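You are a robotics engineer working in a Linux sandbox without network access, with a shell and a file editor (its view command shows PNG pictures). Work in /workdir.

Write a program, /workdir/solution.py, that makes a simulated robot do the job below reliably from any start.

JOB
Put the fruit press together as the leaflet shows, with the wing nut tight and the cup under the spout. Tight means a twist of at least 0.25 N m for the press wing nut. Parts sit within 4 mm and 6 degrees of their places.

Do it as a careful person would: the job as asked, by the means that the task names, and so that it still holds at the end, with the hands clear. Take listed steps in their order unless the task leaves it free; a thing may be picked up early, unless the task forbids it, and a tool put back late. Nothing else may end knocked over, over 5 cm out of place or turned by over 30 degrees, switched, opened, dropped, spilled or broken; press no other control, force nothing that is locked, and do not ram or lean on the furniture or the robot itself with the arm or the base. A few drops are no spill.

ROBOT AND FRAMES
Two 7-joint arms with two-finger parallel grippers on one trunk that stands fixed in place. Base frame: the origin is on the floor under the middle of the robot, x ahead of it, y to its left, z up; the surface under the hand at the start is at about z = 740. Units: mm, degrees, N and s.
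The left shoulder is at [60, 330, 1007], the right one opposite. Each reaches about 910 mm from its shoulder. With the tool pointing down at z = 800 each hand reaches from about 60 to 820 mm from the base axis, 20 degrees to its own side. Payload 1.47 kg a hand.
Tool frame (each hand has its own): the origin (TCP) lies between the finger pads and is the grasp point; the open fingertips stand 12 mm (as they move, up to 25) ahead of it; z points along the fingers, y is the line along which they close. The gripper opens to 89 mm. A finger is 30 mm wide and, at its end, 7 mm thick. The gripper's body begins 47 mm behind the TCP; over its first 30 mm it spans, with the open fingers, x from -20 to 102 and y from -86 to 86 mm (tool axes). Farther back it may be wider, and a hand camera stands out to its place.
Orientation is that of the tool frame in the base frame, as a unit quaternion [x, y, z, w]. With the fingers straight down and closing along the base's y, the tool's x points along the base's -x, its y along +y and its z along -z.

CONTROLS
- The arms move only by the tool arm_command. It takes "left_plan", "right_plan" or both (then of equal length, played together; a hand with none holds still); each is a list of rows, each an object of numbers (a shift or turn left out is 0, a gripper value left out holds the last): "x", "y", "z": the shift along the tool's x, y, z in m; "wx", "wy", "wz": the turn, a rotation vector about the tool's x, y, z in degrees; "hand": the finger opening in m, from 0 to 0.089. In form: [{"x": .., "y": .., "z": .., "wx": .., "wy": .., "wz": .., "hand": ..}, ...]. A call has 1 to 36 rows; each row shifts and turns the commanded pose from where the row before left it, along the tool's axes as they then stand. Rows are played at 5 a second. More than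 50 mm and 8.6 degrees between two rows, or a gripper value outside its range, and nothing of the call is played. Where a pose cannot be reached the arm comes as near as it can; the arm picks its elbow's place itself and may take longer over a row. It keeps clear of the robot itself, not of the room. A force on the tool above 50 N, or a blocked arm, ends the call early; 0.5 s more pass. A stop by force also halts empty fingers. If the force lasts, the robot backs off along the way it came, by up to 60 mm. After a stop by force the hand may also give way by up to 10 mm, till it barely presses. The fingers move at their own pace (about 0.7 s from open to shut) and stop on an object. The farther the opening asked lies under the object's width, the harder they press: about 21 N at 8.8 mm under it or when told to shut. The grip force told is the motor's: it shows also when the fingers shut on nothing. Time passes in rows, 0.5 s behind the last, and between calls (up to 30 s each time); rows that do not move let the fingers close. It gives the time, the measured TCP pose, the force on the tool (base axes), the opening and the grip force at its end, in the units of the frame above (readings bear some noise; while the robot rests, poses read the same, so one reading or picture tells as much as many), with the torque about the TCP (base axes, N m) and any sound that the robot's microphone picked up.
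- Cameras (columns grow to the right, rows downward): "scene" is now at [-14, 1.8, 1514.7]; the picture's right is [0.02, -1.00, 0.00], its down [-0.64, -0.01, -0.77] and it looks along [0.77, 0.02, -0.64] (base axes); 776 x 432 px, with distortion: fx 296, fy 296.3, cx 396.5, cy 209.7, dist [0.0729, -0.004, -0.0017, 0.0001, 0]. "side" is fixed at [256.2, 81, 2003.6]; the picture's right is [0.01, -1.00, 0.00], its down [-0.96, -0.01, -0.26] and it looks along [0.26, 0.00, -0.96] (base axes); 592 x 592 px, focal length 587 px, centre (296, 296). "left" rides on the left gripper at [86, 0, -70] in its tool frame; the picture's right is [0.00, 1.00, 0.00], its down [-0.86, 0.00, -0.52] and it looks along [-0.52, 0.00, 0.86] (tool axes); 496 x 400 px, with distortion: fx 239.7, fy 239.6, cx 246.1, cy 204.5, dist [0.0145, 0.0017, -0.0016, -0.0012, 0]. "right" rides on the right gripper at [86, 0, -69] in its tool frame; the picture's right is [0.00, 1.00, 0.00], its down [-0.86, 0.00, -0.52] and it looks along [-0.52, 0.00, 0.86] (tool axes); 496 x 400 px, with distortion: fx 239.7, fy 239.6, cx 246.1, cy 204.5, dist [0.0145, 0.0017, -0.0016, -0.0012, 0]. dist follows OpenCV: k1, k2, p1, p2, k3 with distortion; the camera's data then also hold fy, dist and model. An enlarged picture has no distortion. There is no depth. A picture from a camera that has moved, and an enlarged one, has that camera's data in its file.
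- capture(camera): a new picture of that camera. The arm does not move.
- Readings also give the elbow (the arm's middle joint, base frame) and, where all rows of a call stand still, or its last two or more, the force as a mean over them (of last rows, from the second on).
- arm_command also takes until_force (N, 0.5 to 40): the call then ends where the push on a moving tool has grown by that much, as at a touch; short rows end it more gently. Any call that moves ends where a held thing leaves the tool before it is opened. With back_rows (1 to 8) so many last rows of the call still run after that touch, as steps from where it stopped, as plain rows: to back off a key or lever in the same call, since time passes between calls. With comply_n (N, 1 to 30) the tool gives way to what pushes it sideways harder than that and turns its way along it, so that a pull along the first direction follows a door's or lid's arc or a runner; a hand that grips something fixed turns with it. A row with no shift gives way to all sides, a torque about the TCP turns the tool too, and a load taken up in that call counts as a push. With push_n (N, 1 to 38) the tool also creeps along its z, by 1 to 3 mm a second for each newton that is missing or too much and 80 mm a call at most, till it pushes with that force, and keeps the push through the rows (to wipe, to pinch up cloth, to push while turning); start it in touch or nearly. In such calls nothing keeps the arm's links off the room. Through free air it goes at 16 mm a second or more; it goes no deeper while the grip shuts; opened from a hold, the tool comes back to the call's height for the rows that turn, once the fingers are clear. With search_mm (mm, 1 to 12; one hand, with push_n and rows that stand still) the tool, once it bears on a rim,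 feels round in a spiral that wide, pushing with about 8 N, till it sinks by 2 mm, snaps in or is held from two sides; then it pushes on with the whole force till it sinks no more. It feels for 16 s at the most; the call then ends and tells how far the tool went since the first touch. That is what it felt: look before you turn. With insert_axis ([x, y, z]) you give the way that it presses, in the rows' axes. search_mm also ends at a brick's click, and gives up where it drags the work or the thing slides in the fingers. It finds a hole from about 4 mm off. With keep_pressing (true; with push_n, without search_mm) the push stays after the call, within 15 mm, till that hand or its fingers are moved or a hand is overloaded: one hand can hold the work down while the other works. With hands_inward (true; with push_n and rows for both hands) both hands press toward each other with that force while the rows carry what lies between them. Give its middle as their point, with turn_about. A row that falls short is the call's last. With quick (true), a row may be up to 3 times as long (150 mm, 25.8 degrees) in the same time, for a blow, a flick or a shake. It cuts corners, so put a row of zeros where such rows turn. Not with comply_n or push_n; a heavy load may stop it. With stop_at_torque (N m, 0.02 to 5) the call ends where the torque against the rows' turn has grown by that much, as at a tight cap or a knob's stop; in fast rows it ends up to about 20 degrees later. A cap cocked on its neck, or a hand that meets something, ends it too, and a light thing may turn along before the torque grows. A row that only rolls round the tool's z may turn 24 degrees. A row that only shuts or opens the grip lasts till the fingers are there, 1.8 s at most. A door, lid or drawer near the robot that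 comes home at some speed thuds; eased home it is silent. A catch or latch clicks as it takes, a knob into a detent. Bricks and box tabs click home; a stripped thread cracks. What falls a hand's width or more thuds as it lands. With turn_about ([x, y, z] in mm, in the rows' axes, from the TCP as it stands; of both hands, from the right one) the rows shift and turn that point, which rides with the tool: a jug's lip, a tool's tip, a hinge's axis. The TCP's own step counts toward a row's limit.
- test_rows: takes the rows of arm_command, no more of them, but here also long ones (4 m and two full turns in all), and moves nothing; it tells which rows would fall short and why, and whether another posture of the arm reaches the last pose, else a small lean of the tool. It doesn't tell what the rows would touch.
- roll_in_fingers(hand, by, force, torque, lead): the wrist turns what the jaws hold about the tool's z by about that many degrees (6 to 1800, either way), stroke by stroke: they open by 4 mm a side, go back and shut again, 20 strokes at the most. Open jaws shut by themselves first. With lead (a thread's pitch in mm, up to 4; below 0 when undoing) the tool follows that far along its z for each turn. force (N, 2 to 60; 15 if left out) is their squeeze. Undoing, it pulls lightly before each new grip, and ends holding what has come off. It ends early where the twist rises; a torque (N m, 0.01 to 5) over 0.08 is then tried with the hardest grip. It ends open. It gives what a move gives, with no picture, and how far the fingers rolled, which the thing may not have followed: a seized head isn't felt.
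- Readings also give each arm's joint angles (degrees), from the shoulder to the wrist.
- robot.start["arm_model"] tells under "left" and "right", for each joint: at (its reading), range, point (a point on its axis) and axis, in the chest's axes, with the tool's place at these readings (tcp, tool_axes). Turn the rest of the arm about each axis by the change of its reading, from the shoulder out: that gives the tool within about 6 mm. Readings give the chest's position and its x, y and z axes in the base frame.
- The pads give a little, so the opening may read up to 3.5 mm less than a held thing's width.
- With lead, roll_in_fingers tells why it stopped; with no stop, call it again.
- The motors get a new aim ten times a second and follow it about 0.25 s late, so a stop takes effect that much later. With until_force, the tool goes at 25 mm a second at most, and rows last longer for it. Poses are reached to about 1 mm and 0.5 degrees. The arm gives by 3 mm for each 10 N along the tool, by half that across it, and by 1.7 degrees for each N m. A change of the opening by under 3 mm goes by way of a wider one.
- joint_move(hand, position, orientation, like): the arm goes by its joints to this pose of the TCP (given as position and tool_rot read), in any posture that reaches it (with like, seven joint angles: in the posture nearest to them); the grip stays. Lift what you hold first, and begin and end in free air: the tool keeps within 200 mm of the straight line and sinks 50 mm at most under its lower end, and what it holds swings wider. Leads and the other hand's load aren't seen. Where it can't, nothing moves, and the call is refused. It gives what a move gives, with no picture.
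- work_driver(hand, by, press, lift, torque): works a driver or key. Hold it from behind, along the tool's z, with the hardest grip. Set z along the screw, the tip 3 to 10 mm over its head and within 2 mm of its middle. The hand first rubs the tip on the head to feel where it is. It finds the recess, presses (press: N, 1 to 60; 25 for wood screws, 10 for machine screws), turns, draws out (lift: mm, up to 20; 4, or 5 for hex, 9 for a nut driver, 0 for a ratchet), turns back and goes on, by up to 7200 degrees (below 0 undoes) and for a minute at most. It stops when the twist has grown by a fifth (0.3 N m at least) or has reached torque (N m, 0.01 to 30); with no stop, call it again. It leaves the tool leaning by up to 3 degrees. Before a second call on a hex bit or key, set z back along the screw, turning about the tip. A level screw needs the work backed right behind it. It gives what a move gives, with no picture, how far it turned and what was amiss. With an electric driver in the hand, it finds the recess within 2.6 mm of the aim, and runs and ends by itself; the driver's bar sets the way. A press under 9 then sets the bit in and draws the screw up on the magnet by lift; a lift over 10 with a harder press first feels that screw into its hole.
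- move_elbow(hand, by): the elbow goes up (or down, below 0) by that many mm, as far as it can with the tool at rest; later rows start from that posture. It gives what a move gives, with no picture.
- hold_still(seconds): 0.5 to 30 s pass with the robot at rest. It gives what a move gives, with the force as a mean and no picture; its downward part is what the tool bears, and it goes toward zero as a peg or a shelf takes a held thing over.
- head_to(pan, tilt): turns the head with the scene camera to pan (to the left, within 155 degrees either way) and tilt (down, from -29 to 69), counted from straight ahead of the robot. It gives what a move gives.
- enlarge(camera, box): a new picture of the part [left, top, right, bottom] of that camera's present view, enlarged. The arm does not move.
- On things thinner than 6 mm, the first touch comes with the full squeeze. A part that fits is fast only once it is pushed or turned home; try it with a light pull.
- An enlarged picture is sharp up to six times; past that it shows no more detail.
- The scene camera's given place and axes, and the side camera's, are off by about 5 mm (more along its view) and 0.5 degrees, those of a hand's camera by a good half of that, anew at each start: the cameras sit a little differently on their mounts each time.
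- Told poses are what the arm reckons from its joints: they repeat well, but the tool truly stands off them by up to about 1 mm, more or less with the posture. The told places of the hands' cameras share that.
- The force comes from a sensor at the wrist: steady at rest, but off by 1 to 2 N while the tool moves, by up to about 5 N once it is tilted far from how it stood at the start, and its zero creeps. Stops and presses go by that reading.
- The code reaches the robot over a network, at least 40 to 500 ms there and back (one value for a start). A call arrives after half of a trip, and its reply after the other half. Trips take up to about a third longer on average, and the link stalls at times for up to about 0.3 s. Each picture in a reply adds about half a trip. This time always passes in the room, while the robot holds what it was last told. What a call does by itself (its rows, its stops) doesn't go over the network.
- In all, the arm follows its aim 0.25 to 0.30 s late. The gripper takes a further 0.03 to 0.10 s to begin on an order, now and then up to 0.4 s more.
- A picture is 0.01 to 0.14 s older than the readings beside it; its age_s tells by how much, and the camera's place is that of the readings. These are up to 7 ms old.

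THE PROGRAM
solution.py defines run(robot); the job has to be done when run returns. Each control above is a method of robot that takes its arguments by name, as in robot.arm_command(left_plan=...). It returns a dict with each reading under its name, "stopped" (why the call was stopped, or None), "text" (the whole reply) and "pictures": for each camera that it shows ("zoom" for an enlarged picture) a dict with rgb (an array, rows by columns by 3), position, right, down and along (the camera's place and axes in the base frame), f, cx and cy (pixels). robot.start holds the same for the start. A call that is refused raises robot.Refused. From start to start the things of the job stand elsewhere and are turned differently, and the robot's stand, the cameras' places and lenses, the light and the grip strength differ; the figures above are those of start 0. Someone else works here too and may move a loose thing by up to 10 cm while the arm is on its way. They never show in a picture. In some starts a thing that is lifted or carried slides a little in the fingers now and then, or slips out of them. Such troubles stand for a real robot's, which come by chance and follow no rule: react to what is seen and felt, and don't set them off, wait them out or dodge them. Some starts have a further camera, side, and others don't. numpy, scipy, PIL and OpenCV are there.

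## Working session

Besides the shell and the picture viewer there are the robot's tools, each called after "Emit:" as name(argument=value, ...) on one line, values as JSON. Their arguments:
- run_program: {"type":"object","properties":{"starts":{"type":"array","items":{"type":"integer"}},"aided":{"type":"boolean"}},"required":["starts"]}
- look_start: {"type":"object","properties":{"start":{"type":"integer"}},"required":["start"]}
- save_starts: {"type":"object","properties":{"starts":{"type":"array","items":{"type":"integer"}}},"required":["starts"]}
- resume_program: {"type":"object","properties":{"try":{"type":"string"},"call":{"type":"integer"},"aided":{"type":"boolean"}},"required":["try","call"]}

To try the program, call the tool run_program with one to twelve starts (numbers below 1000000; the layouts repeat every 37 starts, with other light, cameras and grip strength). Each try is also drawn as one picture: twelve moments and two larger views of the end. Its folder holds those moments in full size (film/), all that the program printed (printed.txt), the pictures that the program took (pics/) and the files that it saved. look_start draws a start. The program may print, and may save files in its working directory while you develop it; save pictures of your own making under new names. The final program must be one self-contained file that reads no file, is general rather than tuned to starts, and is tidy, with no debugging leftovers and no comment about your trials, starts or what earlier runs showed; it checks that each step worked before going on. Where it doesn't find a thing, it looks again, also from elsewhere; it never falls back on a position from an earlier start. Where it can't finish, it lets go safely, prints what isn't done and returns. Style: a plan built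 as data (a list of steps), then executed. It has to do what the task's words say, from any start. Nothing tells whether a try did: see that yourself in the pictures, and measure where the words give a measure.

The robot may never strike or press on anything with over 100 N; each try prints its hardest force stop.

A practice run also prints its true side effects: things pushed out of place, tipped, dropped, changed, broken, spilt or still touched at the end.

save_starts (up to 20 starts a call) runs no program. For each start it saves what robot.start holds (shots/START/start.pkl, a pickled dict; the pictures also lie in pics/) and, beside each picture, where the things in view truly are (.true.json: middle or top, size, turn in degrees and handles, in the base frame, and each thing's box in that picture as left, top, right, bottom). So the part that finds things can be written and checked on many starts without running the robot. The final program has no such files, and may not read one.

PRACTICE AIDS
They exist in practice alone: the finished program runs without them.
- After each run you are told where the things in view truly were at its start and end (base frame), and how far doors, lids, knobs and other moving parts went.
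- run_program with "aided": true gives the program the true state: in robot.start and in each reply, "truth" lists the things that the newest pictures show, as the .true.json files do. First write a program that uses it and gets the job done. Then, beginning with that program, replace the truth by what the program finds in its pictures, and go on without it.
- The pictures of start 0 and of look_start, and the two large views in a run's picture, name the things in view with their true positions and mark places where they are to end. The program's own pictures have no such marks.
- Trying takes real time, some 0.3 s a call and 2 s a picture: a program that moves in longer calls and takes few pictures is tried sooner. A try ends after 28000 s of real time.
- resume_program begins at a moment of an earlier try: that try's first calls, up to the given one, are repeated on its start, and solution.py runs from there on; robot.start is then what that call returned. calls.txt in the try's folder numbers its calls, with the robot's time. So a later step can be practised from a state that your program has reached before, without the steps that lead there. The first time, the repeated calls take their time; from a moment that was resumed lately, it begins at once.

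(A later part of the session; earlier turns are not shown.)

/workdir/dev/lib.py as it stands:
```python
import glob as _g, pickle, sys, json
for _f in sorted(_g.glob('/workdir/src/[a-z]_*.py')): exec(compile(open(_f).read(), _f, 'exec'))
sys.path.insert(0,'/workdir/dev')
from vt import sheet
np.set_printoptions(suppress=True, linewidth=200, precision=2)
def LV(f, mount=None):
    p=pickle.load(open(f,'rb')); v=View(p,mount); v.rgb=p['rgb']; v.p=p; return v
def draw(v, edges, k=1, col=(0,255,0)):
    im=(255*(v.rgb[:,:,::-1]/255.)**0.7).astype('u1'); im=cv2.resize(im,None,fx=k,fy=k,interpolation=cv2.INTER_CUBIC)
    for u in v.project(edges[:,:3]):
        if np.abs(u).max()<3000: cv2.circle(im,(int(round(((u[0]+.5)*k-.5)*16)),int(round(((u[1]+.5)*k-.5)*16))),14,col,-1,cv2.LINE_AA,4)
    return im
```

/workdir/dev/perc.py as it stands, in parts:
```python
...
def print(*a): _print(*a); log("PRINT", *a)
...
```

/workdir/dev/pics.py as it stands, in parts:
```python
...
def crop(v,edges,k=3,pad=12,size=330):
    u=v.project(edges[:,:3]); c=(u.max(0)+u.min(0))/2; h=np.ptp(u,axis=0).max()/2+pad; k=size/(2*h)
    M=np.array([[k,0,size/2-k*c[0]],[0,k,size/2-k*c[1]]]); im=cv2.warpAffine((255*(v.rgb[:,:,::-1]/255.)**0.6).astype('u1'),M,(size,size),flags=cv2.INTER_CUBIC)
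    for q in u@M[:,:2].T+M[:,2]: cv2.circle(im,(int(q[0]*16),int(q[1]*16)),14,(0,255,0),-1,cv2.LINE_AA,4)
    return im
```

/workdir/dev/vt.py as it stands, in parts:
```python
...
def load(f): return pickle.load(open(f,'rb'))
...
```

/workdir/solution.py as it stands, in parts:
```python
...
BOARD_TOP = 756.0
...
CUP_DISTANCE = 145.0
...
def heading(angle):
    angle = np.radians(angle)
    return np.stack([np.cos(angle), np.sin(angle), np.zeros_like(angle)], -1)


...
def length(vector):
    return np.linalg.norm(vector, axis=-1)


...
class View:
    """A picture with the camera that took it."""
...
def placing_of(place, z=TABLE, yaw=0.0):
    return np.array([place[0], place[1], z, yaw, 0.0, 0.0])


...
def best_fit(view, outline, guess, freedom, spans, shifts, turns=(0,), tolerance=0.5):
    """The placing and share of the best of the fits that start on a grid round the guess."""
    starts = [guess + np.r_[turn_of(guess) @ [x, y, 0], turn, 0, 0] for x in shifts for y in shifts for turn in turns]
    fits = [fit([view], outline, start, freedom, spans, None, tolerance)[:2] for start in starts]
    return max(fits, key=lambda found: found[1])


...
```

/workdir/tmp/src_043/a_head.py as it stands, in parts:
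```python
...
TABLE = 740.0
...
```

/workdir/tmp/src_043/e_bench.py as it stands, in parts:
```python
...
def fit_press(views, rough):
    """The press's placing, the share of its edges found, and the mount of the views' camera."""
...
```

Emit:
run_program(starts=[3700,3705,3707,3712,3714,3715,3716,3717,3718,3719,3731,7431])

```text
start 3700: the program ran to its end; ended at 848 s after 377 calls; force stops 0; side effects: none; picture: runs/043_start3700/film.png
truly, at the start (base frame, mm): fruit press base middle [618.0, 132.0, 857.0], turned -90.0 degrees; press slat middle [518.0, 534.0, 803.0], turned -89.0 degrees; press slat middle [520.0, 474.0, 803.0], turned -89.0 degrees; press slat middle [521.0, 414.0, 803.0], turned -89.0 degrees; press slat middle [522.0, 354.0, 803.0], turned -89.0 degrees; press slat middle [584.0, 535.0, 803.0], turned -89.0 degrees; press slat middle [586.0, 475.0, 803.0], turned -89.0 degrees; press slat middle [587.0, 415.0, 803.0], turned -89.0 degrees; press slat middle [588.0, 355.0, 803.0], turned -89.0 degrees; press slat middle [650.0, 537.0, 803.0], turned -89.0 degrees; press slat middle [652.0, 477.0, 803.0], turned -89.0 degrees; press slat middle [653.0, 417.0, 803.0], turned -89.0 degrees; press slat middle [654.0, 357.0, 803.0], turned -89.0 degrees; pressing plate middle [476.0, -228.0, 760.0], turned -169.0 degrees; spacer block middle [479.0, -104.0, 755.0], turned 136.0 degrees; spacer block middle [446.0, 150.0, 755.0], turned 164.0 degrees
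truly, at the end (base frame, mm): fruit press base middle [618.0, 132.0, 857.0], turned -90.0 degrees; press slat middle [688.0, 169.0, 873.0], turned 90.0 degrees; press slat middle [678.0, 134.0, 873.0], turned -120.0 degrees; press slat middle [653.0, 109.0, 873.0], turned -150.0 degrees; press slat middle [618.0, 99.0, 873.0], turned 180.0 degrees; press slat middle [583.0, 230.0, 873.0], turned -150.0 degrees; press slat middle [618.0, 239.0, 873.0], turned 180.0 degrees; press slat middle [654.0, 229.0, 873.0], turned 150.0 degrees; press slat middle [679.0, 204.0, 873.0], turned 120.0 degrees; press slat middle [583.0, 108.0, 873.0], turned 150.0 degrees; press slat middle [558.0, 134.0, 873.0], turned 120.0 degrees; press slat middle [548.0, 169.0, 873.0], turned 90.0 degrees; press slat middle [558.0, 205.0, 873.0], turned -120.0 degrees; pressing plate middle [619.0, 169.0, 836.0], turned 101.0 degrees; spacer block middle [619.0, 169.0, 871.0], turned -74.0 degrees; spacer block middle [619.0, 170.0, 901.0], turned -176.0 degrees
The press is put together.

start 3705: the program ran to its end; ended at 817 s after 342 calls; force stops 0; side effects: none; picture: runs/043_start3705/film.png
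truly, at the start (base frame, mm): fruit press base middle [505.0, 148.0, 857.0], turned -89.0 degrees; press slat middle [434.0, 519.0, 803.0], turned -89.0 degrees; press slat middle [436.0, 459.0, 803.0], turned -89.0 degrees; press slat middle [437.0, 399.0, 803.0], turned -89.0 degrees; press slat middle [438.0, 339.0, 803.0], turned -89.0 degrees; press slat middle [500.0, 520.0, 803.0], turned -89.0 degrees; press slat middle [502.0, 460.0, 803.0], turned -89.0 degrees; press slat middle [503.0, 400.0, 803.0], turned -89.0 degrees; press slat middle [504.0, 340.0, 803.0], turned -89.0 degrees; press slat middle [566.0, 522.0, 803.0], turned -89.0 degrees; press slat middle [568.0, 462.0, 803.0], turned -89.0 degrees; press slat middle [569.0, 402.0, 803.0], turned -89.0 degrees; press slat middle [570.0, 342.0, 803.0], turned -89.0 degrees; pressing plate middle [402.0, -282.0, 760.0], turned 97.0 degrees; spacer block middle [334.0, 51.0, 755.0], turned 42.0 degrees; spacer block middle [496.0, -83.0, 755.0], turned -135.0 degrees
truly, at the end (base frame, mm): fruit press base middle [505.0, 148.0, 857.0], turned -89.0 degrees; press slat middle [575.0, 186.0, 873.0], turned 91.0 degrees; press slat middle [566.0, 151.0, 873.0], turned -119.0 degrees; press slat middle [541.0, 125.0, 873.0], turned -149.0 degrees; press slat middle [506.0, 115.0, 873.0], turned 1.0 degrees; press slat middle [469.0, 246.0, 873.0], turned -149.0 degrees; press slat middle [504.0, 255.0, 873.0], turned -179.0 degrees; press slat middle [539.0, 246.0, 873.0], turned 151.0 degrees; press slat middle [565.0, 220.0, 873.0], turned -59.0 degrees; press slat middle [471.0, 124.0, 873.0], turned 151.0 degrees; press slat middle [445.0, 149.0, 873.0], turned 121.0 degrees; press slat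 middle [435.0, 184.0, 873.0], turned 91.0 degrees; press slat middle [444.0, 220.0, 873.0], turned 61.0 degrees; pressing plate middle [504.0, 185.0, 836.0], turned -113.0 degrees; spacer block middle [505.0, 184.0, 871.0], turned -98.0 degrees; spacer block middle [504.0, 185.0, 901.0], turned 165.0 degrees
The press is put together.

start 3707: the program ran to its end; ended at 972 s after 410 calls; force stops 0; side effects: none; picture: runs/043_start3707/film.png
truly, at the start (base frame, mm): fruit press base middle [628.0, -120.0, 857.0], turned -180.0 degrees; press slat middle [565.0, 228.0, 803.0], turned -93.0 degrees; press slat middle [563.0, 168.0, 803.0], turned -93.0 degrees; press slat middle [560.0, 108.0, 803.0], turned -93.0 degrees; press slat middle [557.0, 48.0, 803.0], turned -93.0 degrees; press slat middle [631.0, 225.0, 803.0], turned -93.0 degrees; press slat middle [628.0, 165.0, 803.0], turned -93.0 degrees; press slat middle [625.0, 105.0, 803.0], turned -93.0 degrees; press slat middle [622.0, 45.0, 803.0], turned -93.0 degrees; press slat middle [697.0, 222.0, 803.0], turned -93.0 degrees; press slat middle [694.0, 162.0, 803.0], turned -93.0 degrees; press slat middle [691.0, 102.0, 803.0], turned -93.0 degrees; press slat middle [688.0, 42.0, 803.0], turned -93.0 degrees; pressing plate middle [539.0, -566.0, 760.0], turned 108.0 degrees; spacer block middle [522.0, -444.0, 755.0], turned 68.0 degrees; spacer block middle [548.0, -286.0, 755.0], turned -130.0 degrees
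truly, at the end (base frame, mm): fruit press base middle [628.0, -120.0, 857.0], turned -180.0 degrees; press slat middle [735.0, -120.0, 873.0], turned -90.0 degrees; press slat middle [604.0, -155.0, 873.0], turned 120.0 degrees; press slat middle [726.0, -154.0, 873.0], turned -120.0 degrees; press slat middle [701.0, -180.0, 873.0], turned -150.0 degrees; press slat middle [726.0, -85.0, 873.0], turned 120.0 degrees; press slat middle [700.0, -60.0, 873.0], turned -30.0 degrees; press slat middle [630.0, -181.0, 873.0], turned 150.0 degrees; press slat middle [595.0, -120.0, 873.0], turned -90.0 degrees; press slat middle [666.0, -50.0, 873.0], turned -180.0 degrees; press slat middle [630.0, -60.0, 873.0], turned 30.0 degrees; press slat middle [605.0, -85.0, 873.0], turned -120.0 degrees; press slat middle [666.0, -190.0, 873.0], turned -180.0 degrees; pressing plate middle [665.0, -119.0, 836.0], turned -23.0 degrees; spacer block middle [666.0, -121.0, 871.0], turned 2.0 degrees; spacer block middle [666.0, -121.0, 901.0], turned 173.0 degrees
put the pressing plate on the spindle: the plate has been moved
put spacer 1 on the spindle: the right hand did not arrive: stopped in row 3 (right hand): the held thing left the tool; the commanded pose is now the measured one
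start the wing nut: the nut slipped out of the fingers
The press is put together.

start 3712: the program ran to its end; ended at 786 s after 337 calls; force stops 0; side effects: none; picture: runs/043_start3712/film.png
truly, at the start (base frame, mm): fruit press base middle [460.0, 272.0, 857.0], turned -90.0 degrees; press slat middle [399.0, 661.0, 803.0], turned -81.0 degrees; press slat middle [408.0, 602.0, 803.0], turned -81.0 degrees; press slat middle [418.0, 543.0, 803.0], turned -81.0 degrees; press slat middle [428.0, 484.0, 803.0], turned -81.0 degrees; press slat middle [464.0, 672.0, 803.0], turned -81.0 degrees; press slat middle [474.0, 613.0, 803.0], turned -81.0 degrees; press slat middle [483.0, 554.0, 803.0], turned -81.0 degrees; press slat middle [493.0, 495.0, 803.0], turned -81.0 degrees; press slat middle [529.0, 683.0, 803.0], turned -81.0 degrees; press slat middle [539.0, 624.0, 803.0], turned -81.0 degrees; press slat middle [549.0, 565.0, 803.0], turned -81.0 degrees; press slat middle [558.0, 505.0, 803.0], turned -81.0 degrees; pressing plate middle [410.0, -10.0, 760.0], turned -6.0 degrees; spacer block middle [616.0, 135.0, 755.0], turned 73.0 degrees; spacer block middle [292.0, 87.0, 755.0], turned -163.0 degrees
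truly, at the end (base frame, mm): fruit press base middle [460.0, 272.0, 857.0], turned -90.0 degrees; press slat middle [521.0, 346.0, 873.0], turned 120.0 degrees; press slat middle [521.0, 275.0, 873.0], turned -120.0 degrees; press slat middle [495.0, 250.0, 873.0], turned -150.0 degrees; press slat middle [461.0, 240.0, 873.0], turned 180.0 degrees; press slat middle [399.0, 345.0, 873.0], turned -120.0 degrees; press slat middle [460.0, 380.0, 873.0], turned 180.0 degrees; press slat middle [495.0, 371.0, 873.0], turned 150.0 degrees; press slat middle [530.0, 309.0, 873.0], turned 90.0 degrees; press slat middle [425.0, 250.0, 873.0], turned 150.0 degrees; press slat middle [400.0, 276.0, 873.0], turned 120.0 degrees; press slat middle [390.0, 310.0, 873.0], turned 90.0 degrees; press slat middle [425.0, 371.0, 873.0], turned -150.0 degrees; pressing plate middle [460.0, 309.0, 836.0], turned -107.0 degrees; spacer block middle [461.0, 310.0, 931.0], turned 93.0 degrees; spacer block middle [460.0, 310.0, 901.0], turned 37.0 degrees
put the pressing plate on the spindle: the plate has been moved
The press is put together.

start 3714: the program ran to its end; ended at 920 s after 398 calls; force stops 0; side effects: none; picture: runs/043_start3714/film.png
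truly, at the start (base frame, mm): fruit press base middle [407.0, 37.0, 857.0], turned -99.0 degrees; press slat middle [417.0, 445.0, 803.0], turned -94.0 degrees; press slat middle [413.0, 385.0, 803.0], turned -94.0 degrees; press slat middle [409.0, 325.0, 803.0], turned -94.0 degrees; press slat middle [405.0, 265.0, 803.0], turned -94.0 degrees; press slat middle [483.0, 440.0, 803.0], turned -94.0 degrees; press slat middle [479.0, 381.0, 803.0], turned -94.0 degrees; press slat middle [475.0, 321.0, 803.0], turned -94.0 degrees; press slat middle [470.0, 261.0, 803.0], turned -94.0 degrees; press slat middle [549.0, 436.0, 803.0], turned -94.0 degrees; press slat middle [544.0, 376.0, 803.0], turned -94.0 degrees; press slat middle [540.0, 316.0, 803.0], turned -94.0 degrees; press slat middle [536.0, 256.0, 803.0], turned -94.0 degrees; pressing plate middle [407.0, -207.0, 760.0], turned -2.0 degrees; spacer block middle [231.0, -80.0, 755.0], turned 17.0 degrees; spacer block middle [226.0, 144.0, 755.0], turned 55.0 degrees
truly, at the end (base frame, mm): fruit press base middle [407.0, 37.0, 857.0], turned -99.0 degrees; press slat middle [481.0, 62.0, 873.0], turned 81.0 degrees; press slat middle [467.0, 29.0, 873.0], turned -130.0 degrees; press slat middle [401.0, 5.0, 873.0], turned 171.0 degrees; press slat middle [438.0, 8.0, 873.0], turned 20.0 degrees; press slat middle [388.0, 139.0, 873.0], turned -159.0 degrees; press slat middle [424.0, 143.0, 873.0], turned 171.0 degrees; press slat middle [479.0, 98.0, 873.0], turned 110.0 degrees; press slat middle [458.0, 128.0, 873.0], turned -39.0 degrees; press slat middle [369.0, 20.0, 873.0], turned 141.0 degrees; press slat middle [347.0, 50.0, 873.0], turned 110.0 degrees; press slat middle [359.0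, 118.0, 873.0], turned -129.0 degrees; press slat middle [344.0, 85.0, 873.0], turned -100.0 degrees; pressing plate middle [412.0, 74.0, 836.0], turned 119.0 degrees; spacer block middle [412.0, 74.0, 871.0], turned 147.0 degrees; spacer block middle [414.0, 73.0, 901.0], turned 96.0 degrees
put the pressing plate on the spindle: the right hand did not arrive: stopped in row 8 (right hand): the held thing left the tool; the commanded pose is now the measured one
put spacer 2 on the spindle: the spacer has been moved
The press is put together.

start 3715: the program ran to its end; ended at 830 s after 339 calls; force stops 0; side effects: none; picture: runs/043_start3715/film.png
truly, at the start (base frame, mm): fruit press base middle [491.0, -12.0, 857.0], turned -101.0 degrees; press slat middle [387.0, 415.0, 803.0], turned -101.0 degrees; press slat middle [376.0, 356.0, 803.0], turned -101.0 degrees; press slat middle [364.0, 297.0, 803.0], turned -101.0 degrees; press slat middle [353.0, 238.0, 803.0], turned -101.0 degrees; press slat middle [452.0, 403.0, 803.0], turned -101.0 degrees; press slat middle [440.0, 344.0, 803.0], turned -101.0 degrees; press slat middle [429.0, 285.0, 803.0], turned -101.0 degrees; press slat middle [418.0, 226.0, 803.0], turned -101.0 degrees; press slat middle [516.0, 391.0, 803.0], turned -101.0 degrees; press slat middle [505.0, 332.0, 803.0], turned -101.0 degrees; press slat middle [494.0, 273.0, 803.0], turned -101.0 degrees; press slat middle [483.0, 214.0, 803.0], turned -101.0 degrees; pressing plate middle [316.0, -449.0, 760.0], turned -69.0 degrees; spacer block middle [380.0, -299.0, 755.0], turned -84.0 degrees; spacer block middle [456.0, -241.0, 755.0], turned -102.0 degrees
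truly, at the end (base frame, mm): fruit press base middle [491.0, -12.0, 857.0], turned -101.0 degrees; press slat middle [567.0, 12.0, 873.0], turned 80.0 degrees; press slat middle [550.0, -20.0, 873.0], turned -131.0 degrees; press slat middle [485.0, -44.0, 873.0], turned 170.0 degrees; press slat middle [521.0, -41.0, 873.0], turned 19.0 degrees; press slat middle [475.0, 91.0, 873.0], turned -160.0 degrees; press slat middle [510.0, 94.0, 873.0], turned 169.0 degrees; press slat middle [563.0, 48.0, 873.0], turned 109.0 degrees; press slat middle [544.0, 78.0, 873.0], turned -41.0 degrees; press slat middle [451.0, -28.0, 873.0], turned 139.0 degrees; press slat middle [431.0, 1.0, 873.0], turned 110.0 degrees; press slat middle [444.0, 71.0, 873.0], turned -131.0 degrees; press slat middle [428.0, 38.0, 873.0], turned -101.0 degrees; pressing plate middle [498.0, 25.0, 836.0], turned -88.0 degrees; spacer block middle [498.0, 24.0, 871.0], turned 16.0 degrees; spacer block middle [498.0, 24.0, 901.0], turned 37.0 degrees
The press is put together.

start 3716: the program ran to its end; ended at 863 s after 347 calls; force stops 0; side effects: none; picture: runs/043_start3716/film.png
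truly, at the start (base frame, mm): fruit press base middle [494.0, 170.0, 857.0], turned -88.0 degrees; press slat middle [369.0, 596.0, 803.0], turned -88.0 degrees; press slat middle [372.0, 536.0, 803.0], turned -88.0 degrees; press slat middle [374.0, 476.0, 803.0], turned -88.0 degrees; press slat middle [376.0, 416.0, 803.0], turned -88.0 degrees; press slat middle [435.0, 599.0, 803.0], turned -88.0 degrees; press slat middle [438.0, 539.0, 803.0], turned -88.0 degrees; press slat middle [440.0, 479.0, 803.0], turned -88.0 degrees; press slat middle [442.0, 419.0, 803.0], turned -88.0 degrees; press slat middle [501.0, 601.0, 803.0], turned -88.0 degrees; press slat middle [504.0, 541.0, 803.0], turned -88.0 degrees; press slat middle [506.0, 481.0, 803.0], turned -88.0 degrees; press slat middle [508.0, 421.0, 803.0], turned -88.0 degrees; pressing plate middle [310.0, -155.0, 760.0], turned -155.0 degrees; spacer block middle [281.0, 18.0, 755.0], turned 84.0 degrees; spacer block middle [308.0, 212.0, 755.0], turned -126.0 degrees
truly, at the end (base frame, mm): fruit press base middle [494.0, 170.0, 857.0], turned -88.0 degrees; press slat middle [552.0, 244.0, 873.0], turned 122.0 degrees; press slat middle [555.0, 175.0, 873.0], turned -118.0 degrees; press slat middle [530.0, 148.0, 873.0], turned -148.0 degrees; press slat middle [496.0, 137.0, 873.0], turned -178.0 degrees; press slat middle [431.0, 240.0, 873.0], turned -118.0 degrees; press slat middle [490.0, 277.0, 873.0], turned -178.0 degrees; press slat middle [526.0, 269.0, 873.0], turned 152.0 degrees; press slat middle [563.0, 209.0, 873.0], turned 92.0 degrees; press slat middle [460.0, 146.0, 873.0], turned 152.0 degrees; press slat middle [433.0, 171.0, 873.0], turned 122.0 degrees; press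 slat middle [422.0, 205.0, 873.0], turned 92.0 degrees; press slat middle [455.0, 267.0, 873.0], turned -148.0 degrees; pressing plate middle [493.0, 207.0, 836.0], turned 135.0 degrees; spacer block middle [493.0, 208.0, 871.0], turned 53.0 degrees; spacer block middle [492.0, 208.0, 901.0], turned -45.0 degrees
put spacer 1 on the spindle: the spacer has been moved
The press is put together.

start 3717: the program ran to its end; ended at 754 s after 323 calls; force stops 0; side effects: none; picture: runs/043_start3717/film.png
truly, at the start (base frame, mm): fruit press base middle [512.0, 292.0, 857.0], turned -96.0 degrees; press slat middle [392.0, 673.0, 803.0], turned -90.0 degrees; press slat middle [391.0, 613.0, 803.0], turned -90.0 degrees; press slat middle [391.0, 553.0, 803.0], turned -90.0 degrees; press slat middle [391.0, 493.0, 803.0], turned -90.0 degrees; press slat middle [458.0, 672.0, 803.0], turned -90.0 degrees; press slat middle [457.0, 612.0, 803.0], turned -90.0 degrees; press slat middle [457.0, 552.0, 803.0], turned -90.0 degrees; press slat middle [457.0, 492.0, 803.0], turned -90.0 degrees; press slat middle [524.0, 672.0, 803.0], turned -90.0 degrees; press slat middle [523.0, 612.0, 803.0], turned -90.0 degrees; press slat middle [523.0, 552.0, 803.0], turned -90.0 degrees; press slat middle [523.0, 492.0, 803.0], turned -90.0 degrees; pressing plate middle [327.0, -40.0, 760.0], turned 85.0 degrees; spacer block middle [467.0, 84.0, 755.0], turned 21.0 degrees; spacer block middle [327.0, 348.0, 755.0], turned 44.0 degrees
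truly, at the end (base frame, mm): fruit press base middle [512.0, 292.0, 857.0], turned -96.0 degrees; press slat middle [559.0, 386.0, 873.0], turned 144.0 degrees; press slat middle [586.0, 322.0, 873.0], turned -96.0 degrees; press slat middle [545.0, 265.0, 873.0], turned -156.0 degrees; press slat middle [509.0, 260.0, 873.0], turned 174.0 degrees; press slat middle [447.0, 338.0, 873.0], turned -96.0 degrees; press slat middle [525.0, 399.0, 873.0], turned 173.0 degrees; press slat middle [581.0, 357.0, 873.0], turned 114.0 degrees; press slat middle [573.0, 288.0, 873.0], turned -126.0 degrees; press slat middle [475.0, 273.0, 873.0], turned 144.0 degrees; press slat middle [452.0, 301.0, 873.0], turned 114.0 degrees; press slat middle [460.0, 372.0, 873.0], turned -126.0 degrees; press slat middle [489.0, 394.0, 873.0], turned -156.0 degrees; pressing plate middle [517.0, 329.0, 836.0], turned 125.0 degrees; spacer block middle [517.0, 330.0, 901.0], turned 71.0 degrees; spacer block middle [516.0, 330.0, 871.0], turned -25.0 degrees
The press is put together.

start 3718: the program ran to its end; ended at 857 s after 367 calls; force stops 0; side effects: none; picture: runs/043_start3718/film.png
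truly, at the start (base frame, mm): fruit press base middle [636.0, 25.0, 857.0], turned -166.0 degrees; press slat middle [462.0, 405.0, 803.0], turned -78.0 degrees; press slat middle [474.0, 346.0, 803.0], turned -78.0 degrees; press slat middle [486.0, 287.0, 803.0], turned -78.0 degrees; press slat middle [498.0, 228.0, 803.0], turned -78.0 degrees; press slat middle [527.0, 418.0, 803.0], turned -78.0 degrees; press slat middle [539.0, 359.0, 803.0], turned -78.0 degrees; press slat middle [551.0, 301.0, 803.0], turned -78.0 degrees; press slat middle [563.0, 242.0, 803.0], turned -78.0 degrees; press slat middle [591.0, 431.0, 803.0], turned -78.0 degrees; press slat middle [603.0, 373.0, 803.0], turned -78.0 degrees; press slat middle [616.0, 314.0, 803.0], turned -78.0 degrees; press slat middle [628.0, 255.0, 803.0], turned -78.0 degrees; pressing plate middle [502.0, -361.0, 760.0], turned -157.0 degrees; spacer block middle [546.0, -192.0, 755.0], turned -64.0 degrees; spacer block middle [664.0, -167.0, 755.0], turned -104.0 degrees
truly, at the end (base frame, mm): fruit press base middle [636.0, 25.0, 857.0], turned -166.0 degrees; press slat middle [604.0, 18.0, 873.0], turned -76.0 degrees; press slat middle [623.0, -14.0, 873.0], turned -46.0 degrees; press slat middle [740.0, 15.0, 873.0], turned -106.0 degrees; press slat middle [722.0, -16.0, 873.0], turned -136.0 degrees; press slat middle [653.0, -33.0, 873.0], turned -16.0 degrees; press slat middle [689.0, -34.0, 873.0], turned 14.0 degrees; press slat middle [740.0, 52.0, 873.0], turned 104.0 degrees; press slat middle [723.0, 83.0, 873.0], turned -46.0 degrees; press slat middle [692.0, 102.0, 873.0], turned -16.0 degrees; press slat middle [656.0, 102.0, 873.0], turned 14.0 degrees; press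 slat middle [623.0, 85.0, 873.0], turned 44.0 degrees; press slat middle [605.0, 54.0, 873.0], turned -106.0 degrees; pressing plate middle [672.0, 34.0, 836.0], turned 113.0 degrees; spacer block middle [672.0, 34.0, 871.0], turned 45.0 degrees; spacer block middle [672.0, 34.0, 901.0], turned 116.0 degrees
The press is put together.

start 3719: the program ran to its end; ended at 804 s after 351 calls; force stops 0; side effects: none; picture: runs/043_start3719/film.png
truly, at the start (base frame, mm): fruit press base middle [516.0, 146.0, 857.0], turned -91.0 degrees; press slat middle [497.0, 527.0, 803.0], turned -83.0 degrees; press slat middle [504.0, 467.0, 803.0], turned -83.0 degrees; press slat middle [511.0, 408.0, 803.0], turned -83.0 degrees; press slat middle [518.0, 348.0, 803.0], turned -83.0 degrees; press slat middle [562.0, 535.0, 803.0], turned -83.0 degrees; press slat middle [569.0, 475.0, 803.0], turned -83.0 degrees; press slat middle [576.0, 416.0, 803.0], turned -83.0 degrees; press slat middle [583.0, 356.0, 803.0], turned -83.0 degrees; press slat middle [628.0, 542.0, 803.0], turned -83.0 degrees; press slat middle [635.0, 483.0, 803.0], turned -83.0 degrees; press slat middle [642.0, 423.0, 803.0], turned -83.0 degrees; press slat middle [649.0, 364.0, 803.0], turned -83.0 degrees; pressing plate middle [392.0, -219.0, 760.0], turned 22.0 degrees; spacer block middle [400.0, -81.0, 755.0], turned -152.0 degrees; spacer block middle [354.0, 153.0, 755.0], turned 16.0 degrees
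truly, at the end (base frame, mm): fruit press base middle [516.0, 146.0, 857.0], turned -91.0 degrees; press slat middle [586.0, 183.0, 873.0], turned 89.0 degrees; press slat middle [576.0, 149.0, 873.0], turned -121.0 degrees; press slat middle [516.0, 114.0, 873.0], turned 179.0 degrees; press slat middle [551.0, 123.0, 873.0], turned 29.0 degrees; press slat middle [482.0, 245.0, 873.0], turned -151.0 degrees; press slat middle [516.0, 254.0, 873.0], turned 180.0 degrees; press slat middle [577.0, 218.0, 873.0], turned 119.0 degrees; press slat middle [552.0, 244.0, 873.0], turned -31.0 degrees; press slat middle [480.0, 123.0, 873.0], turned 149.0 degrees; press slat middle [455.0, 149.0, 873.0], turned 119.0 degrees; press slat middle [456.0, 220.0, 873.0], turned -121.0 degrees; press slat middle [446.0, 184.0, 873.0], turned -91.0 degrees; pressing plate middle [517.0, 184.0, 836.0], turned -68.0 degrees; spacer block middle [515.0, 184.0, 871.0], turned -8.0 degrees; spacer block middle [515.0, 184.0, 901.0], turned 155.0 degrees
start the wing nut: the left hand did not arrive: stopped in row 11 (left hand): the held thing left the tool; the commanded pose is now the measured one
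The press is put together.

start 3731: the program ran to its end; ended at 951 s after 402 calls; force stops 0; side effects: none; picture: runs/043_start3731/film.png
truly, at the start (base frame, mm): fruit press base middle [410.0, 222.0, 857.0], turned -90.0 degrees; press slat middle [337.0, 647.0, 803.0], turned -88.0 degrees; press slat middle [339.0, 587.0, 803.0], turned -88.0 degrees; press slat middle [341.0, 527.0, 803.0], turned -88.0 degrees; press slat middle [343.0, 467.0, 803.0], turned -88.0 degrees; press slat middle [403.0, 649.0, 803.0], turned -88.0 degrees; press slat middle [405.0, 589.0, 803.0], turned -88.0 degrees; press slat middle [407.0, 529.0, 803.0], turned -88.0 degrees; press slat middle [409.0, 469.0, 803.0], turned -88.0 degrees; press slat middle [469.0, 651.0, 803.0], turned -88.0 degrees; press slat middle [471.0, 591.0, 803.0], turned -88.0 degrees; press slat middle [473.0, 531.0, 803.0], turned -88.0 degrees; press slat middle [475.0, 471.0, 803.0], turned -88.0 degrees; pressing plate middle [289.0, -142.0, 760.0], turned 122.0 degrees; spacer block middle [646.0, -83.0, 755.0], turned -5.0 degrees; spacer block middle [414.0, 4.0, 755.0], turned -155.0 degrees
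truly, at the end (base frame, mm): fruit press base middle [410.0, 222.0, 857.0], turned -90.0 degrees; press slat middle [375.0, 199.0, 873.0], turned -30.0 degrees; press slat middle [480.0, 259.0, 873.0], turned 90.0 degrees; press slat middle [445.0, 200.0, 873.0], turned -150.0 degrees; press slat middle [410.0, 190.0, 873.0], turned 180.0 degrees; press slat middle [349.0, 295.0, 873.0], turned -120.0 degrees; press slat middle [445.0, 320.0, 873.0], turned 150.0 degrees; press slat middle [471.0, 295.0, 873.0], turned 120.0 degrees; press slat middle [471.0, 225.0, 873.0], turned -120.0 degrees; press slat middle [350.0, 225.0, 873.0], turned 120.0 degrees; press slat middle [340.0, 260.0, 873.0], turned 90.0 degrees; press slat middle [375.0, 321.0, 873.0], turned -150.0 degrees; press slat middle [410.0, 330.0, 873.0], turned 180.0 degrees; pressing plate middle [410.0, 261.0, 836.0], turned 31.0 degrees; spacer block middle [410.0, 259.0, 901.0], turned 4.0 degrees; spacer block middle [409.0, 260.0, 871.0], turned 136.0 degrees
stand slat 6 in its pocket: the left hand did not arrive: stopped in row 11 (left hand): the held thing left the tool; the commanded pose is now the measured one
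stand slat 7 in its pocket: the slat is not where it was
The press is put together.

start 7431: the program ran to its end; ended at 784 s after 336 calls; force stops 0; side effects: none; picture: runs/043_start7431/film.png
truly, at the start (base frame, mm): fruit press base middle [410.0, 222.0, 857.0], turned -90.0 degrees; press slat middle [337.0, 647.0, 803.0], turned -88.0 degrees; press slat middle [339.0, 587.0, 803.0], turned -88.0 degrees; press slat middle [341.0, 527.0, 803.0], turned -88.0 degrees; press slat middle [343.0, 467.0, 803.0], turned -88.0 degrees; press slat middle [403.0, 649.0, 803.0], turned -88.0 degrees; press slat middle [405.0, 589.0, 803.0], turned -88.0 degrees; press slat middle [407.0, 529.0, 803.0], turned -88.0 degrees; press slat middle [409.0, 469.0, 803.0], turned -88.0 degrees; press slat middle [469.0, 651.0, 803.0], turned -88.0 degrees; press slat middle [471.0, 591.0, 803.0], turned -88.0 degrees; press slat middle [473.0, 531.0, 803.0], turned -88.0 degrees; press slat middle [475.0, 471.0, 803.0], turned -88.0 degrees; pressing plate middle [289.0, -142.0, 760.0], turned 122.0 degrees; spacer block middle [646.0, -83.0, 755.0], turned -5.0 degrees; spacer block middle [414.0, 4.0, 755.0], turned -155.0 degrees
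truly, at the end (base frame, mm): fruit press base middle [410.0, 222.0, 857.0], turned -90.0 degrees; press slat middle [445.0, 320.0, 873.0], turned 150.0 degrees; press slat middle [480.0, 260.0, 873.0], turned 90.0 degrees; press slat middle [445.0, 200.0, 873.0], turned -150.0 degrees; press slat middle [410.0, 190.0, 873.0], turned -180.0 degrees; press slat middle [340.0, 260.0, 873.0], turned 90.0 degrees; press slat middle [411.0, 330.0, 873.0], turned -180.0 degrees; press slat middle [471.0, 295.0, 873.0], turned 120.0 degrees; press slat middle [471.0, 225.0, 873.0], turned -120.0 degrees; press slat middle [376.0, 199.0, 873.0], turned 150.0 degrees; press slat middle [350.0, 225.0, 873.0], turned 120.0 degrees; press slat middle [350.0, 295.0, 873.0], turned -120.0 degrees; press slat middle [375.0, 320.0, 873.0], turned -150.0 degrees; pressing plate middle [410.0, 260.0, 836.0], turned -98.0 degrees; spacer block middle [411.0, 260.0, 901.0], turned 5.0 degrees; spacer block middle [411.0, 260.0, 871.0], turned 135.0 degrees
The press is put together.
```

```bash
cd /workdir; md5sum solution.py runs/043_start3700/solution.py; python3 - <<'E'
from PIL import Image, ImageDraw
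import glob, numpy as np
S=[3700,3705,3707,3712,3714,3715,3716,3717,3718,3719,3731,7431]
W,H=397,320
im=Image.new('RGB',(W*4,H*3))
for k,s in enumerate(S):
    f=sorted(glob.glob(f'runs/043_start{s}/pics/*.png'),key=lambda p:int(p.split('/')[-1].split('_')[0]))[-1]
    a=Image.open(f).convert('RGB').resize((W,H),Image.LANCZOS); ImageDraw.Draw(a).text((5,5),str(s),fill=(0,255,0)); im.paste(a,((k%4)*W,(k//4)*H))
im.save('tmp/s1.png')
im=Image.new('RGB',(400*4,380*3))
for k,s in enumerate(S):
    f=sorted(glob.glob(f'runs/043_start{s}/film/*.png'))[-1]
    a=Image.open(f).convert('RGB')
    x=np.asarray(a).astype(int); m=(x[...,0]>2.6*x[...,1])&(x[...,0]>70)&(x[...,0]>2.6*x[...,2])
    ys,xs=np.nonzero(m); cx,cy=int(np.median(xs)),int(np.median(ys))
    a=a.crop((cx-70,cy-58,cx+70,cy+75)).resize((400,380),Image.LANCZOS)
    ImageDraw.Draw(a).text((5,5),str(s),fill=(0,255,0)); im.paste(a,((k%4)*400,(k//4)*380))
im.save('tmp/s2.png')
E
```

```text
71f2e1fc2529641bc40f83f6769b862c  solution.py
71f2e1fc2529641bc40f83f6769b862c  runs/043_start3700/solution.py
```

View /workdir/tmp/s1.png

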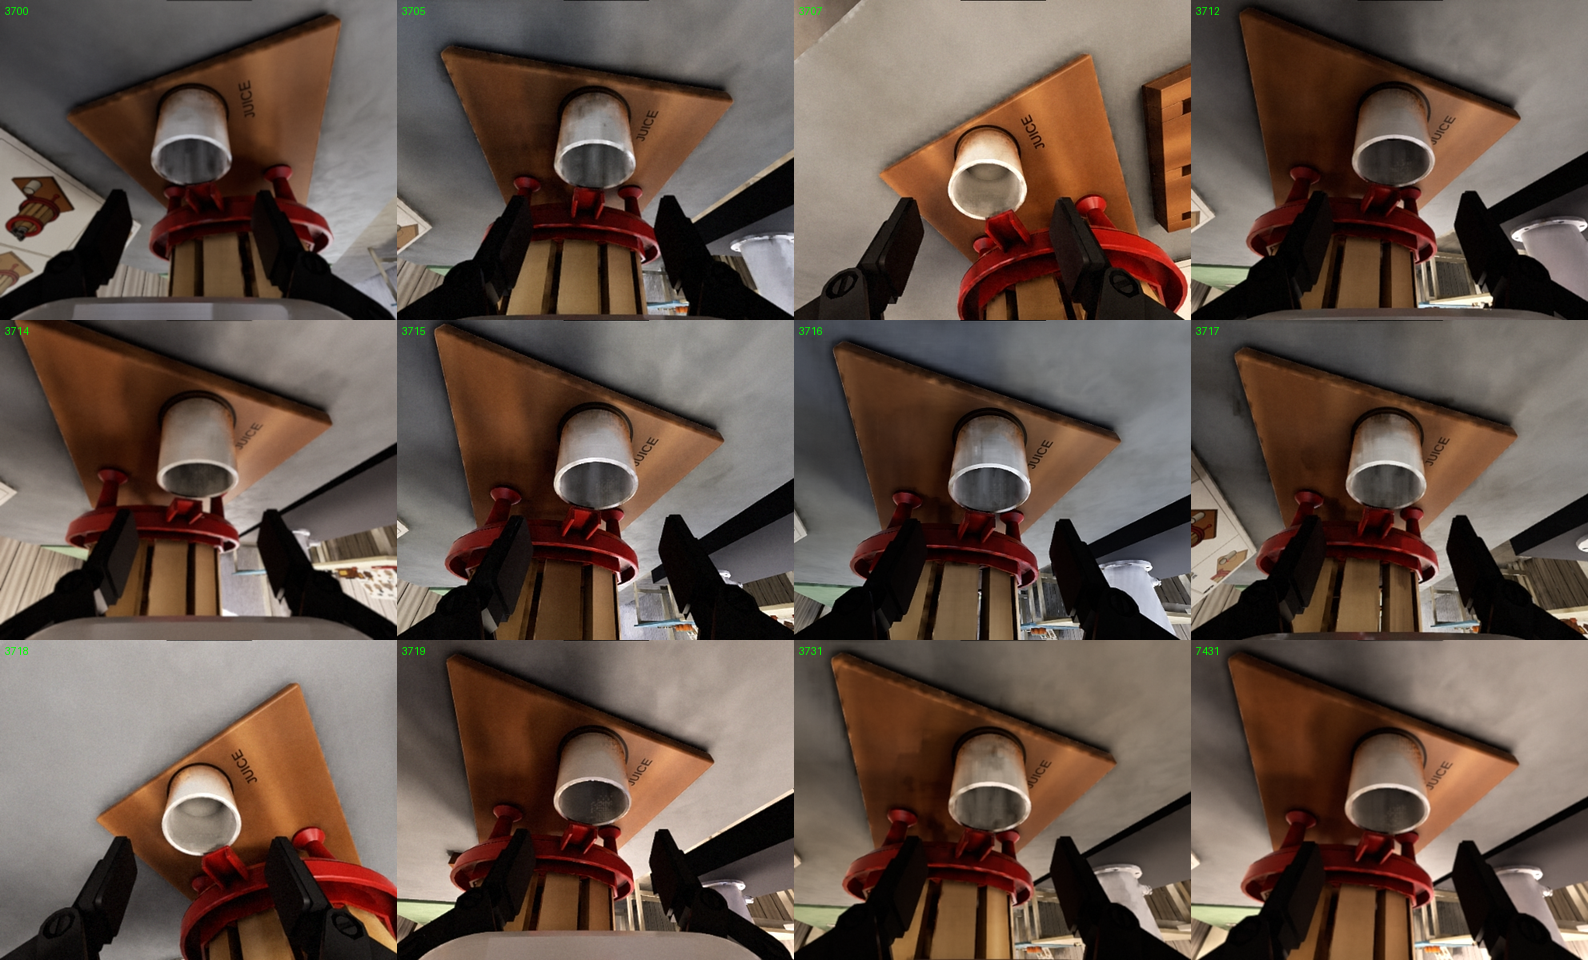

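View /workdir/tmp/s2.png

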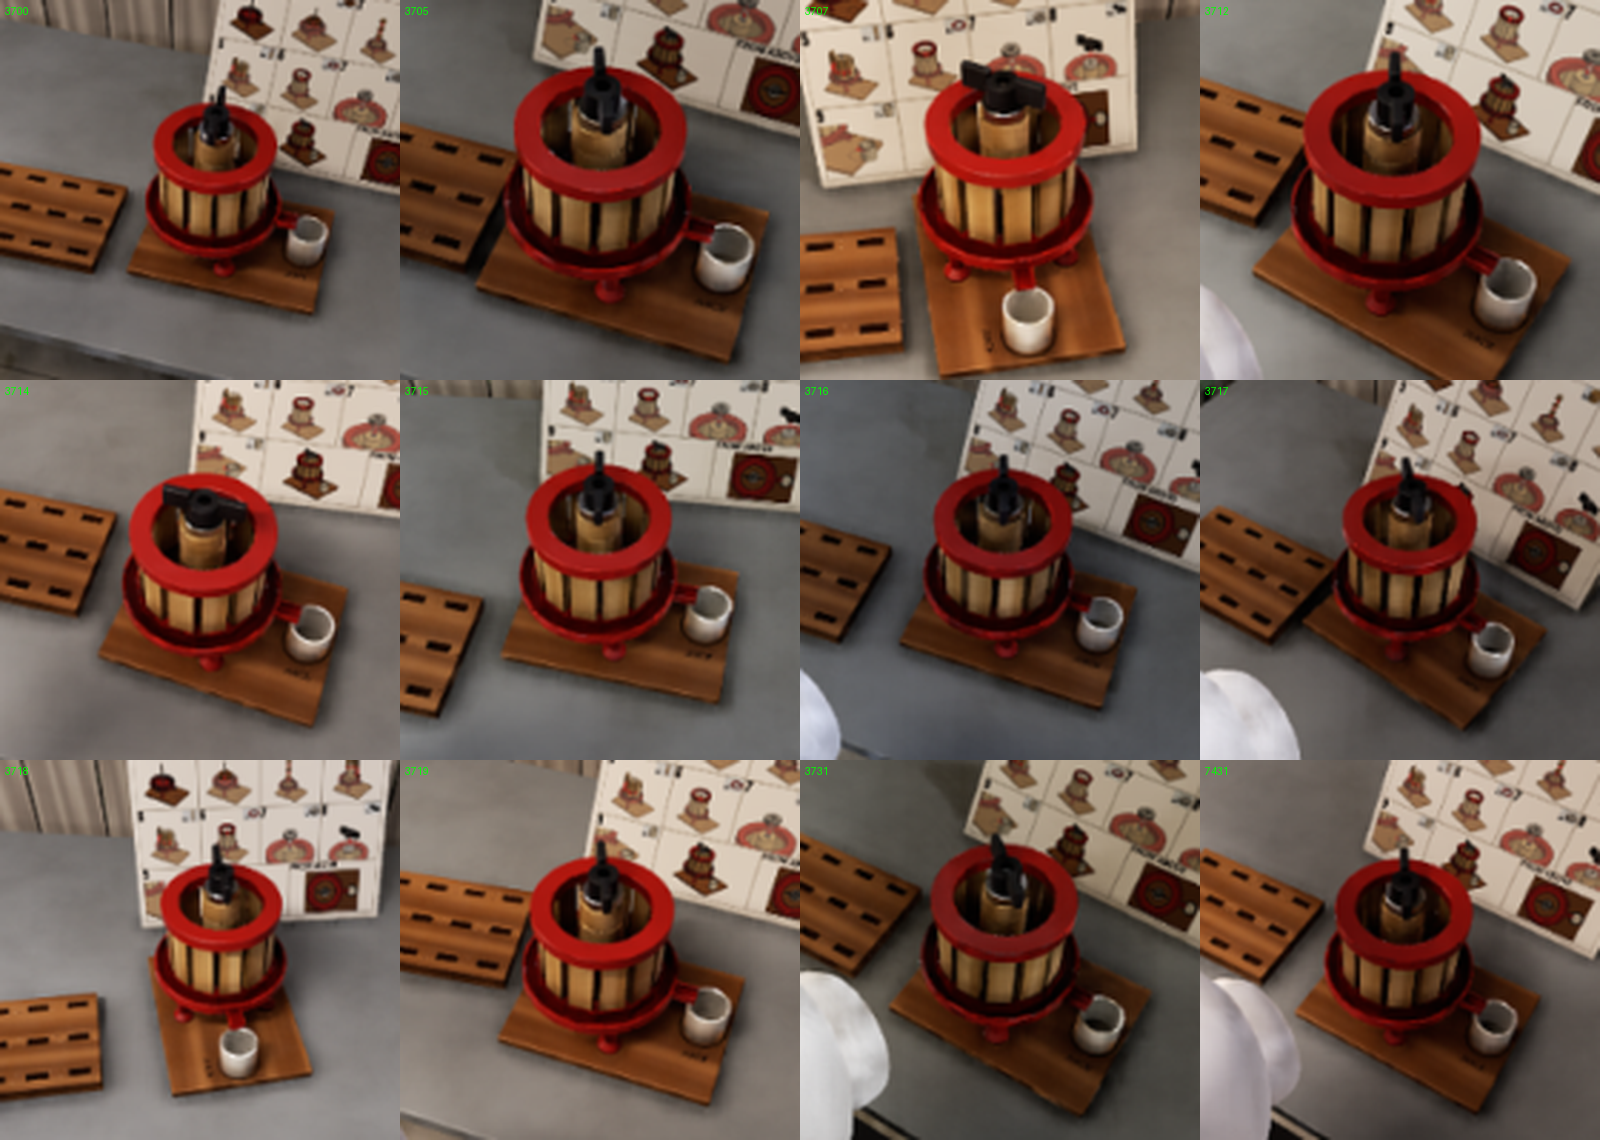

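```bash
cd /workdir && cat > tmp/m43.py <<'E'
exec(open('/workdir/dev/lib.py').read())
from PIL import Image
T={3700:(618,132,-90),3705:(505,148,-89),3707:(628,-120,-180),3712:(460,272,-90),3714:(407,37,-99),3715:(491,-12,-101),3716:(494,170,-88),3717:(512,292,-96),3718:(636,25,-166),3719:(516,146,-91),3731:(410,222,-90),7431:(410,222,-90)}
def PV(f):
    p=json.load(open(f[:-4]+'.json')); p['rgb']=np.asarray(Image.open(f).convert('RGB')); return View(p)
for s,(x,y,a) in T.items():
    fs=sorted(_g.glob(f'runs/043_start{s}/pics/*.png'),key=lambda p:int(p.split('/')[-1].split('_')[0]))
    v=PV(fs[-1]); true=placing_of(np.array([x,y,0])+(CUP_DISTANCE-37.5)*heading(a),BOARD_TOP)
    cup,sh=best_fit(v,cup_outline,true,(2,2,0,0,0,0),(3,1.5),(-6,0,6))
    print(s,'cup off true place %.1f mm (share %.2f), uncorrected camera'%(length((cup-true)[:2]),sh))
E
python3 tmp/m43.py; echo; grep -nE 'open\(|truth|pickle|import os|start [0-9]|TODO|debug' solution.py; grep -n 'print(' solution.py; awk 'length>120' solution.py | wc -l; python3 - <<'E'
import ast,re,collections
s=open('/workdir/solution.py').read(); t=ast.parse(s)
names=[n.name for n in ast.walk(t) if isinstance(n,(ast.FunctionDef,ast.ClassDef))]+[a.asname or a.name for n in ast.walk(t) if isinstance(n,(ast.Import,ast.ImportFrom)) for a in n.names]
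c=collections.Counter(re.findall(r'\w+',s)); print('used once:',[n for n in set(names) if c[n]<2])
E
grep -h -v '^The press' runs/043_start*/printed.txt | cut -c1-110; md5sum solution.py
```

```text
3700 cup off true place 4.9 mm (share 0.44), uncorrected camera
3705 cup off true place 2.0 mm (share 0.74), uncorrected camera
3707 cup off true place 2.4 mm (share 0.50), uncorrected camera
3712 cup off true place 2.5 mm (share 0.83), uncorrected camera
3714 cup off true place 6.7 mm (share 0.48), uncorrected camera
3715 cup off true place 3.5 mm (share 0.80), uncorrected camera
3716 cup off true place 4.1 mm (share 0.41), uncorrected camera
3717 cup off true place 3.6 mm (share 0.84), uncorrected camera
3718 cup off true place 4.2 mm (share 0.45), uncorrected camera
3719 cup off true place 1.3 mm (share 0.44), uncorrected camera
3731 cup off true place 2.9 mm (share 0.59), uncorrected camera
7431 cup off true place 3.6 mm (share 0.50), uncorrected camera

2414:            print(f"{step.name}: {trouble}")
2423:    print("Not done: " + "; ".join(step.name for step in left) if left else "The press is put together.")
0
used once: ['run']
put the pressing plate on the spindle: the plate has been moved
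put spacer 1 on the spindle: the right hand did not arrive: stopped in row 3 (right hand): the held thing left
start the wing nut: the nut slipped out of the fingers
put the pressing plate on the spindle: the plate has been moved
put the pressing plate on the spindle: the right hand did not arrive: stopped in row 8 (right hand): the held 
put spacer 2 on the spindle: the spacer has been moved
put spacer 1 on the spindle: the spacer has been moved
start the wing nut: the left hand did not arrive: stopped in row 11 (left hand): the held thing left the tool;
stand slat 6 in its pocket: the left hand did not arrive: stopped in row 11 (left hand): the held thing left t
stand slat 7 in its pocket: the slat is not where it was
71f2e1fc2529641bc40f83f6769b862c  solution.py
```

```bash
cd /workdir && cat > tmp/m43b.py <<'E'
exec(open('/workdir/dev/lib.py').read())
from PIL import Image
T={3700:(618,132,-90),3705:(505,148,-89),3707:(628,-120,-180),3712:(460,272,-90),3714:(407,37,-99),3715:(491,-12,-101),3716:(494,170,-88),3717:(512,292,-96),3718:(636,25,-166),3719:(516,146,-91),3731:(410,222,-90),7431:(410,222,-90)}
def PV(f,m=None):
    p=json.load(open(f[:-4]+'.json')); p['rgb']=np.asarray(Image.open(f).convert('RGB')); return View(p,m)
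for s,(x,y,a) in T.items():
    fs=sorted(_g.glob(f'runs/043_start{s}/pics/*.png'),key=lambda p:int(p.split('/')[-1].split('_')[0]))
    side=fs[-1].split('_')[-1][:-4]
    spindle=placing_of(np.array([x,y,0])-37.5*heading(a),TABLE,a)
    z=[f for f in fs if 'zoom' in f and json.load(open(f[:-4]+'.json'))['position'][2]<1350][:6]
    near='left' if length(spindle[:2]-(60,330))<length(spindle[:2]-(60,-330)) else 'right'
    press,share,mount=fit_press([PV(f) for f in (z[:3] if side==near else z[3:])],spindle)
    true=placing_of(np.array([x,y,0])+(CUP_DISTANCE-37.5)*heading(a),BOARD_TOP)
    v=PV(fs[-1],mount)
    cup,sh=best_fit(v,cup_outline,true,(2,2,0,0,0,0),(3,1.5),(-6,0,6))
    print(s,side,'calibration share %.2f, press off truth %.1f mm | cup off true place %.1f mm (share %.2f)'%(share,length((press-spindle)[:2]),length((cup-true)[:2]),sh))
E
timeout 400 python3 tmp/m43b.py
```

```text
3700 left calibration share 0.84, press off truth 1.0 mm | cup off true place 0.3 mm (share 0.65)
3705 right calibration share 0.94, press off truth 1.3 mm | cup off true place 1.9 mm (share 0.70)
3707 right calibration share 0.93, press off truth 0.1 mm | cup off true place 1.0 mm (share 0.81)
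3712 left calibration share 0.89, press off truth 1.3 mm | cup off true place 1.6 mm (share 0.86)
3714 right calibration share 0.75, press off truth 1.3 mm | cup off true place 1.9 mm (share 0.71)
3715 right calibration share 0.95, press off truth 1.1 mm | cup off true place 1.6 mm (share 0.87)
3716 left calibration share 0.96, press off truth 0.6 mm | cup off true place 1.7 mm (share 0.79)
3717 left calibration share 0.95, press off truth 1.5 mm | cup off true place 1.8 mm (share 0.77)
3718 right calibration share 0.91, press off truth 1.4 mm | cup off true place 1.4 mm (share 0.87)
3719 left calibration share 0.94, press off truth 1.5 mm | cup off true place 2.5 mm (share 0.86)
3731 left calibration share 0.90, press off truth 0.3 mm | cup off true place 1.8 mm (share 0.77)
7431 left calibration share 0.86, press off truth 0.5 mm | cup off true place 1.3 mm (share 0.83)
```

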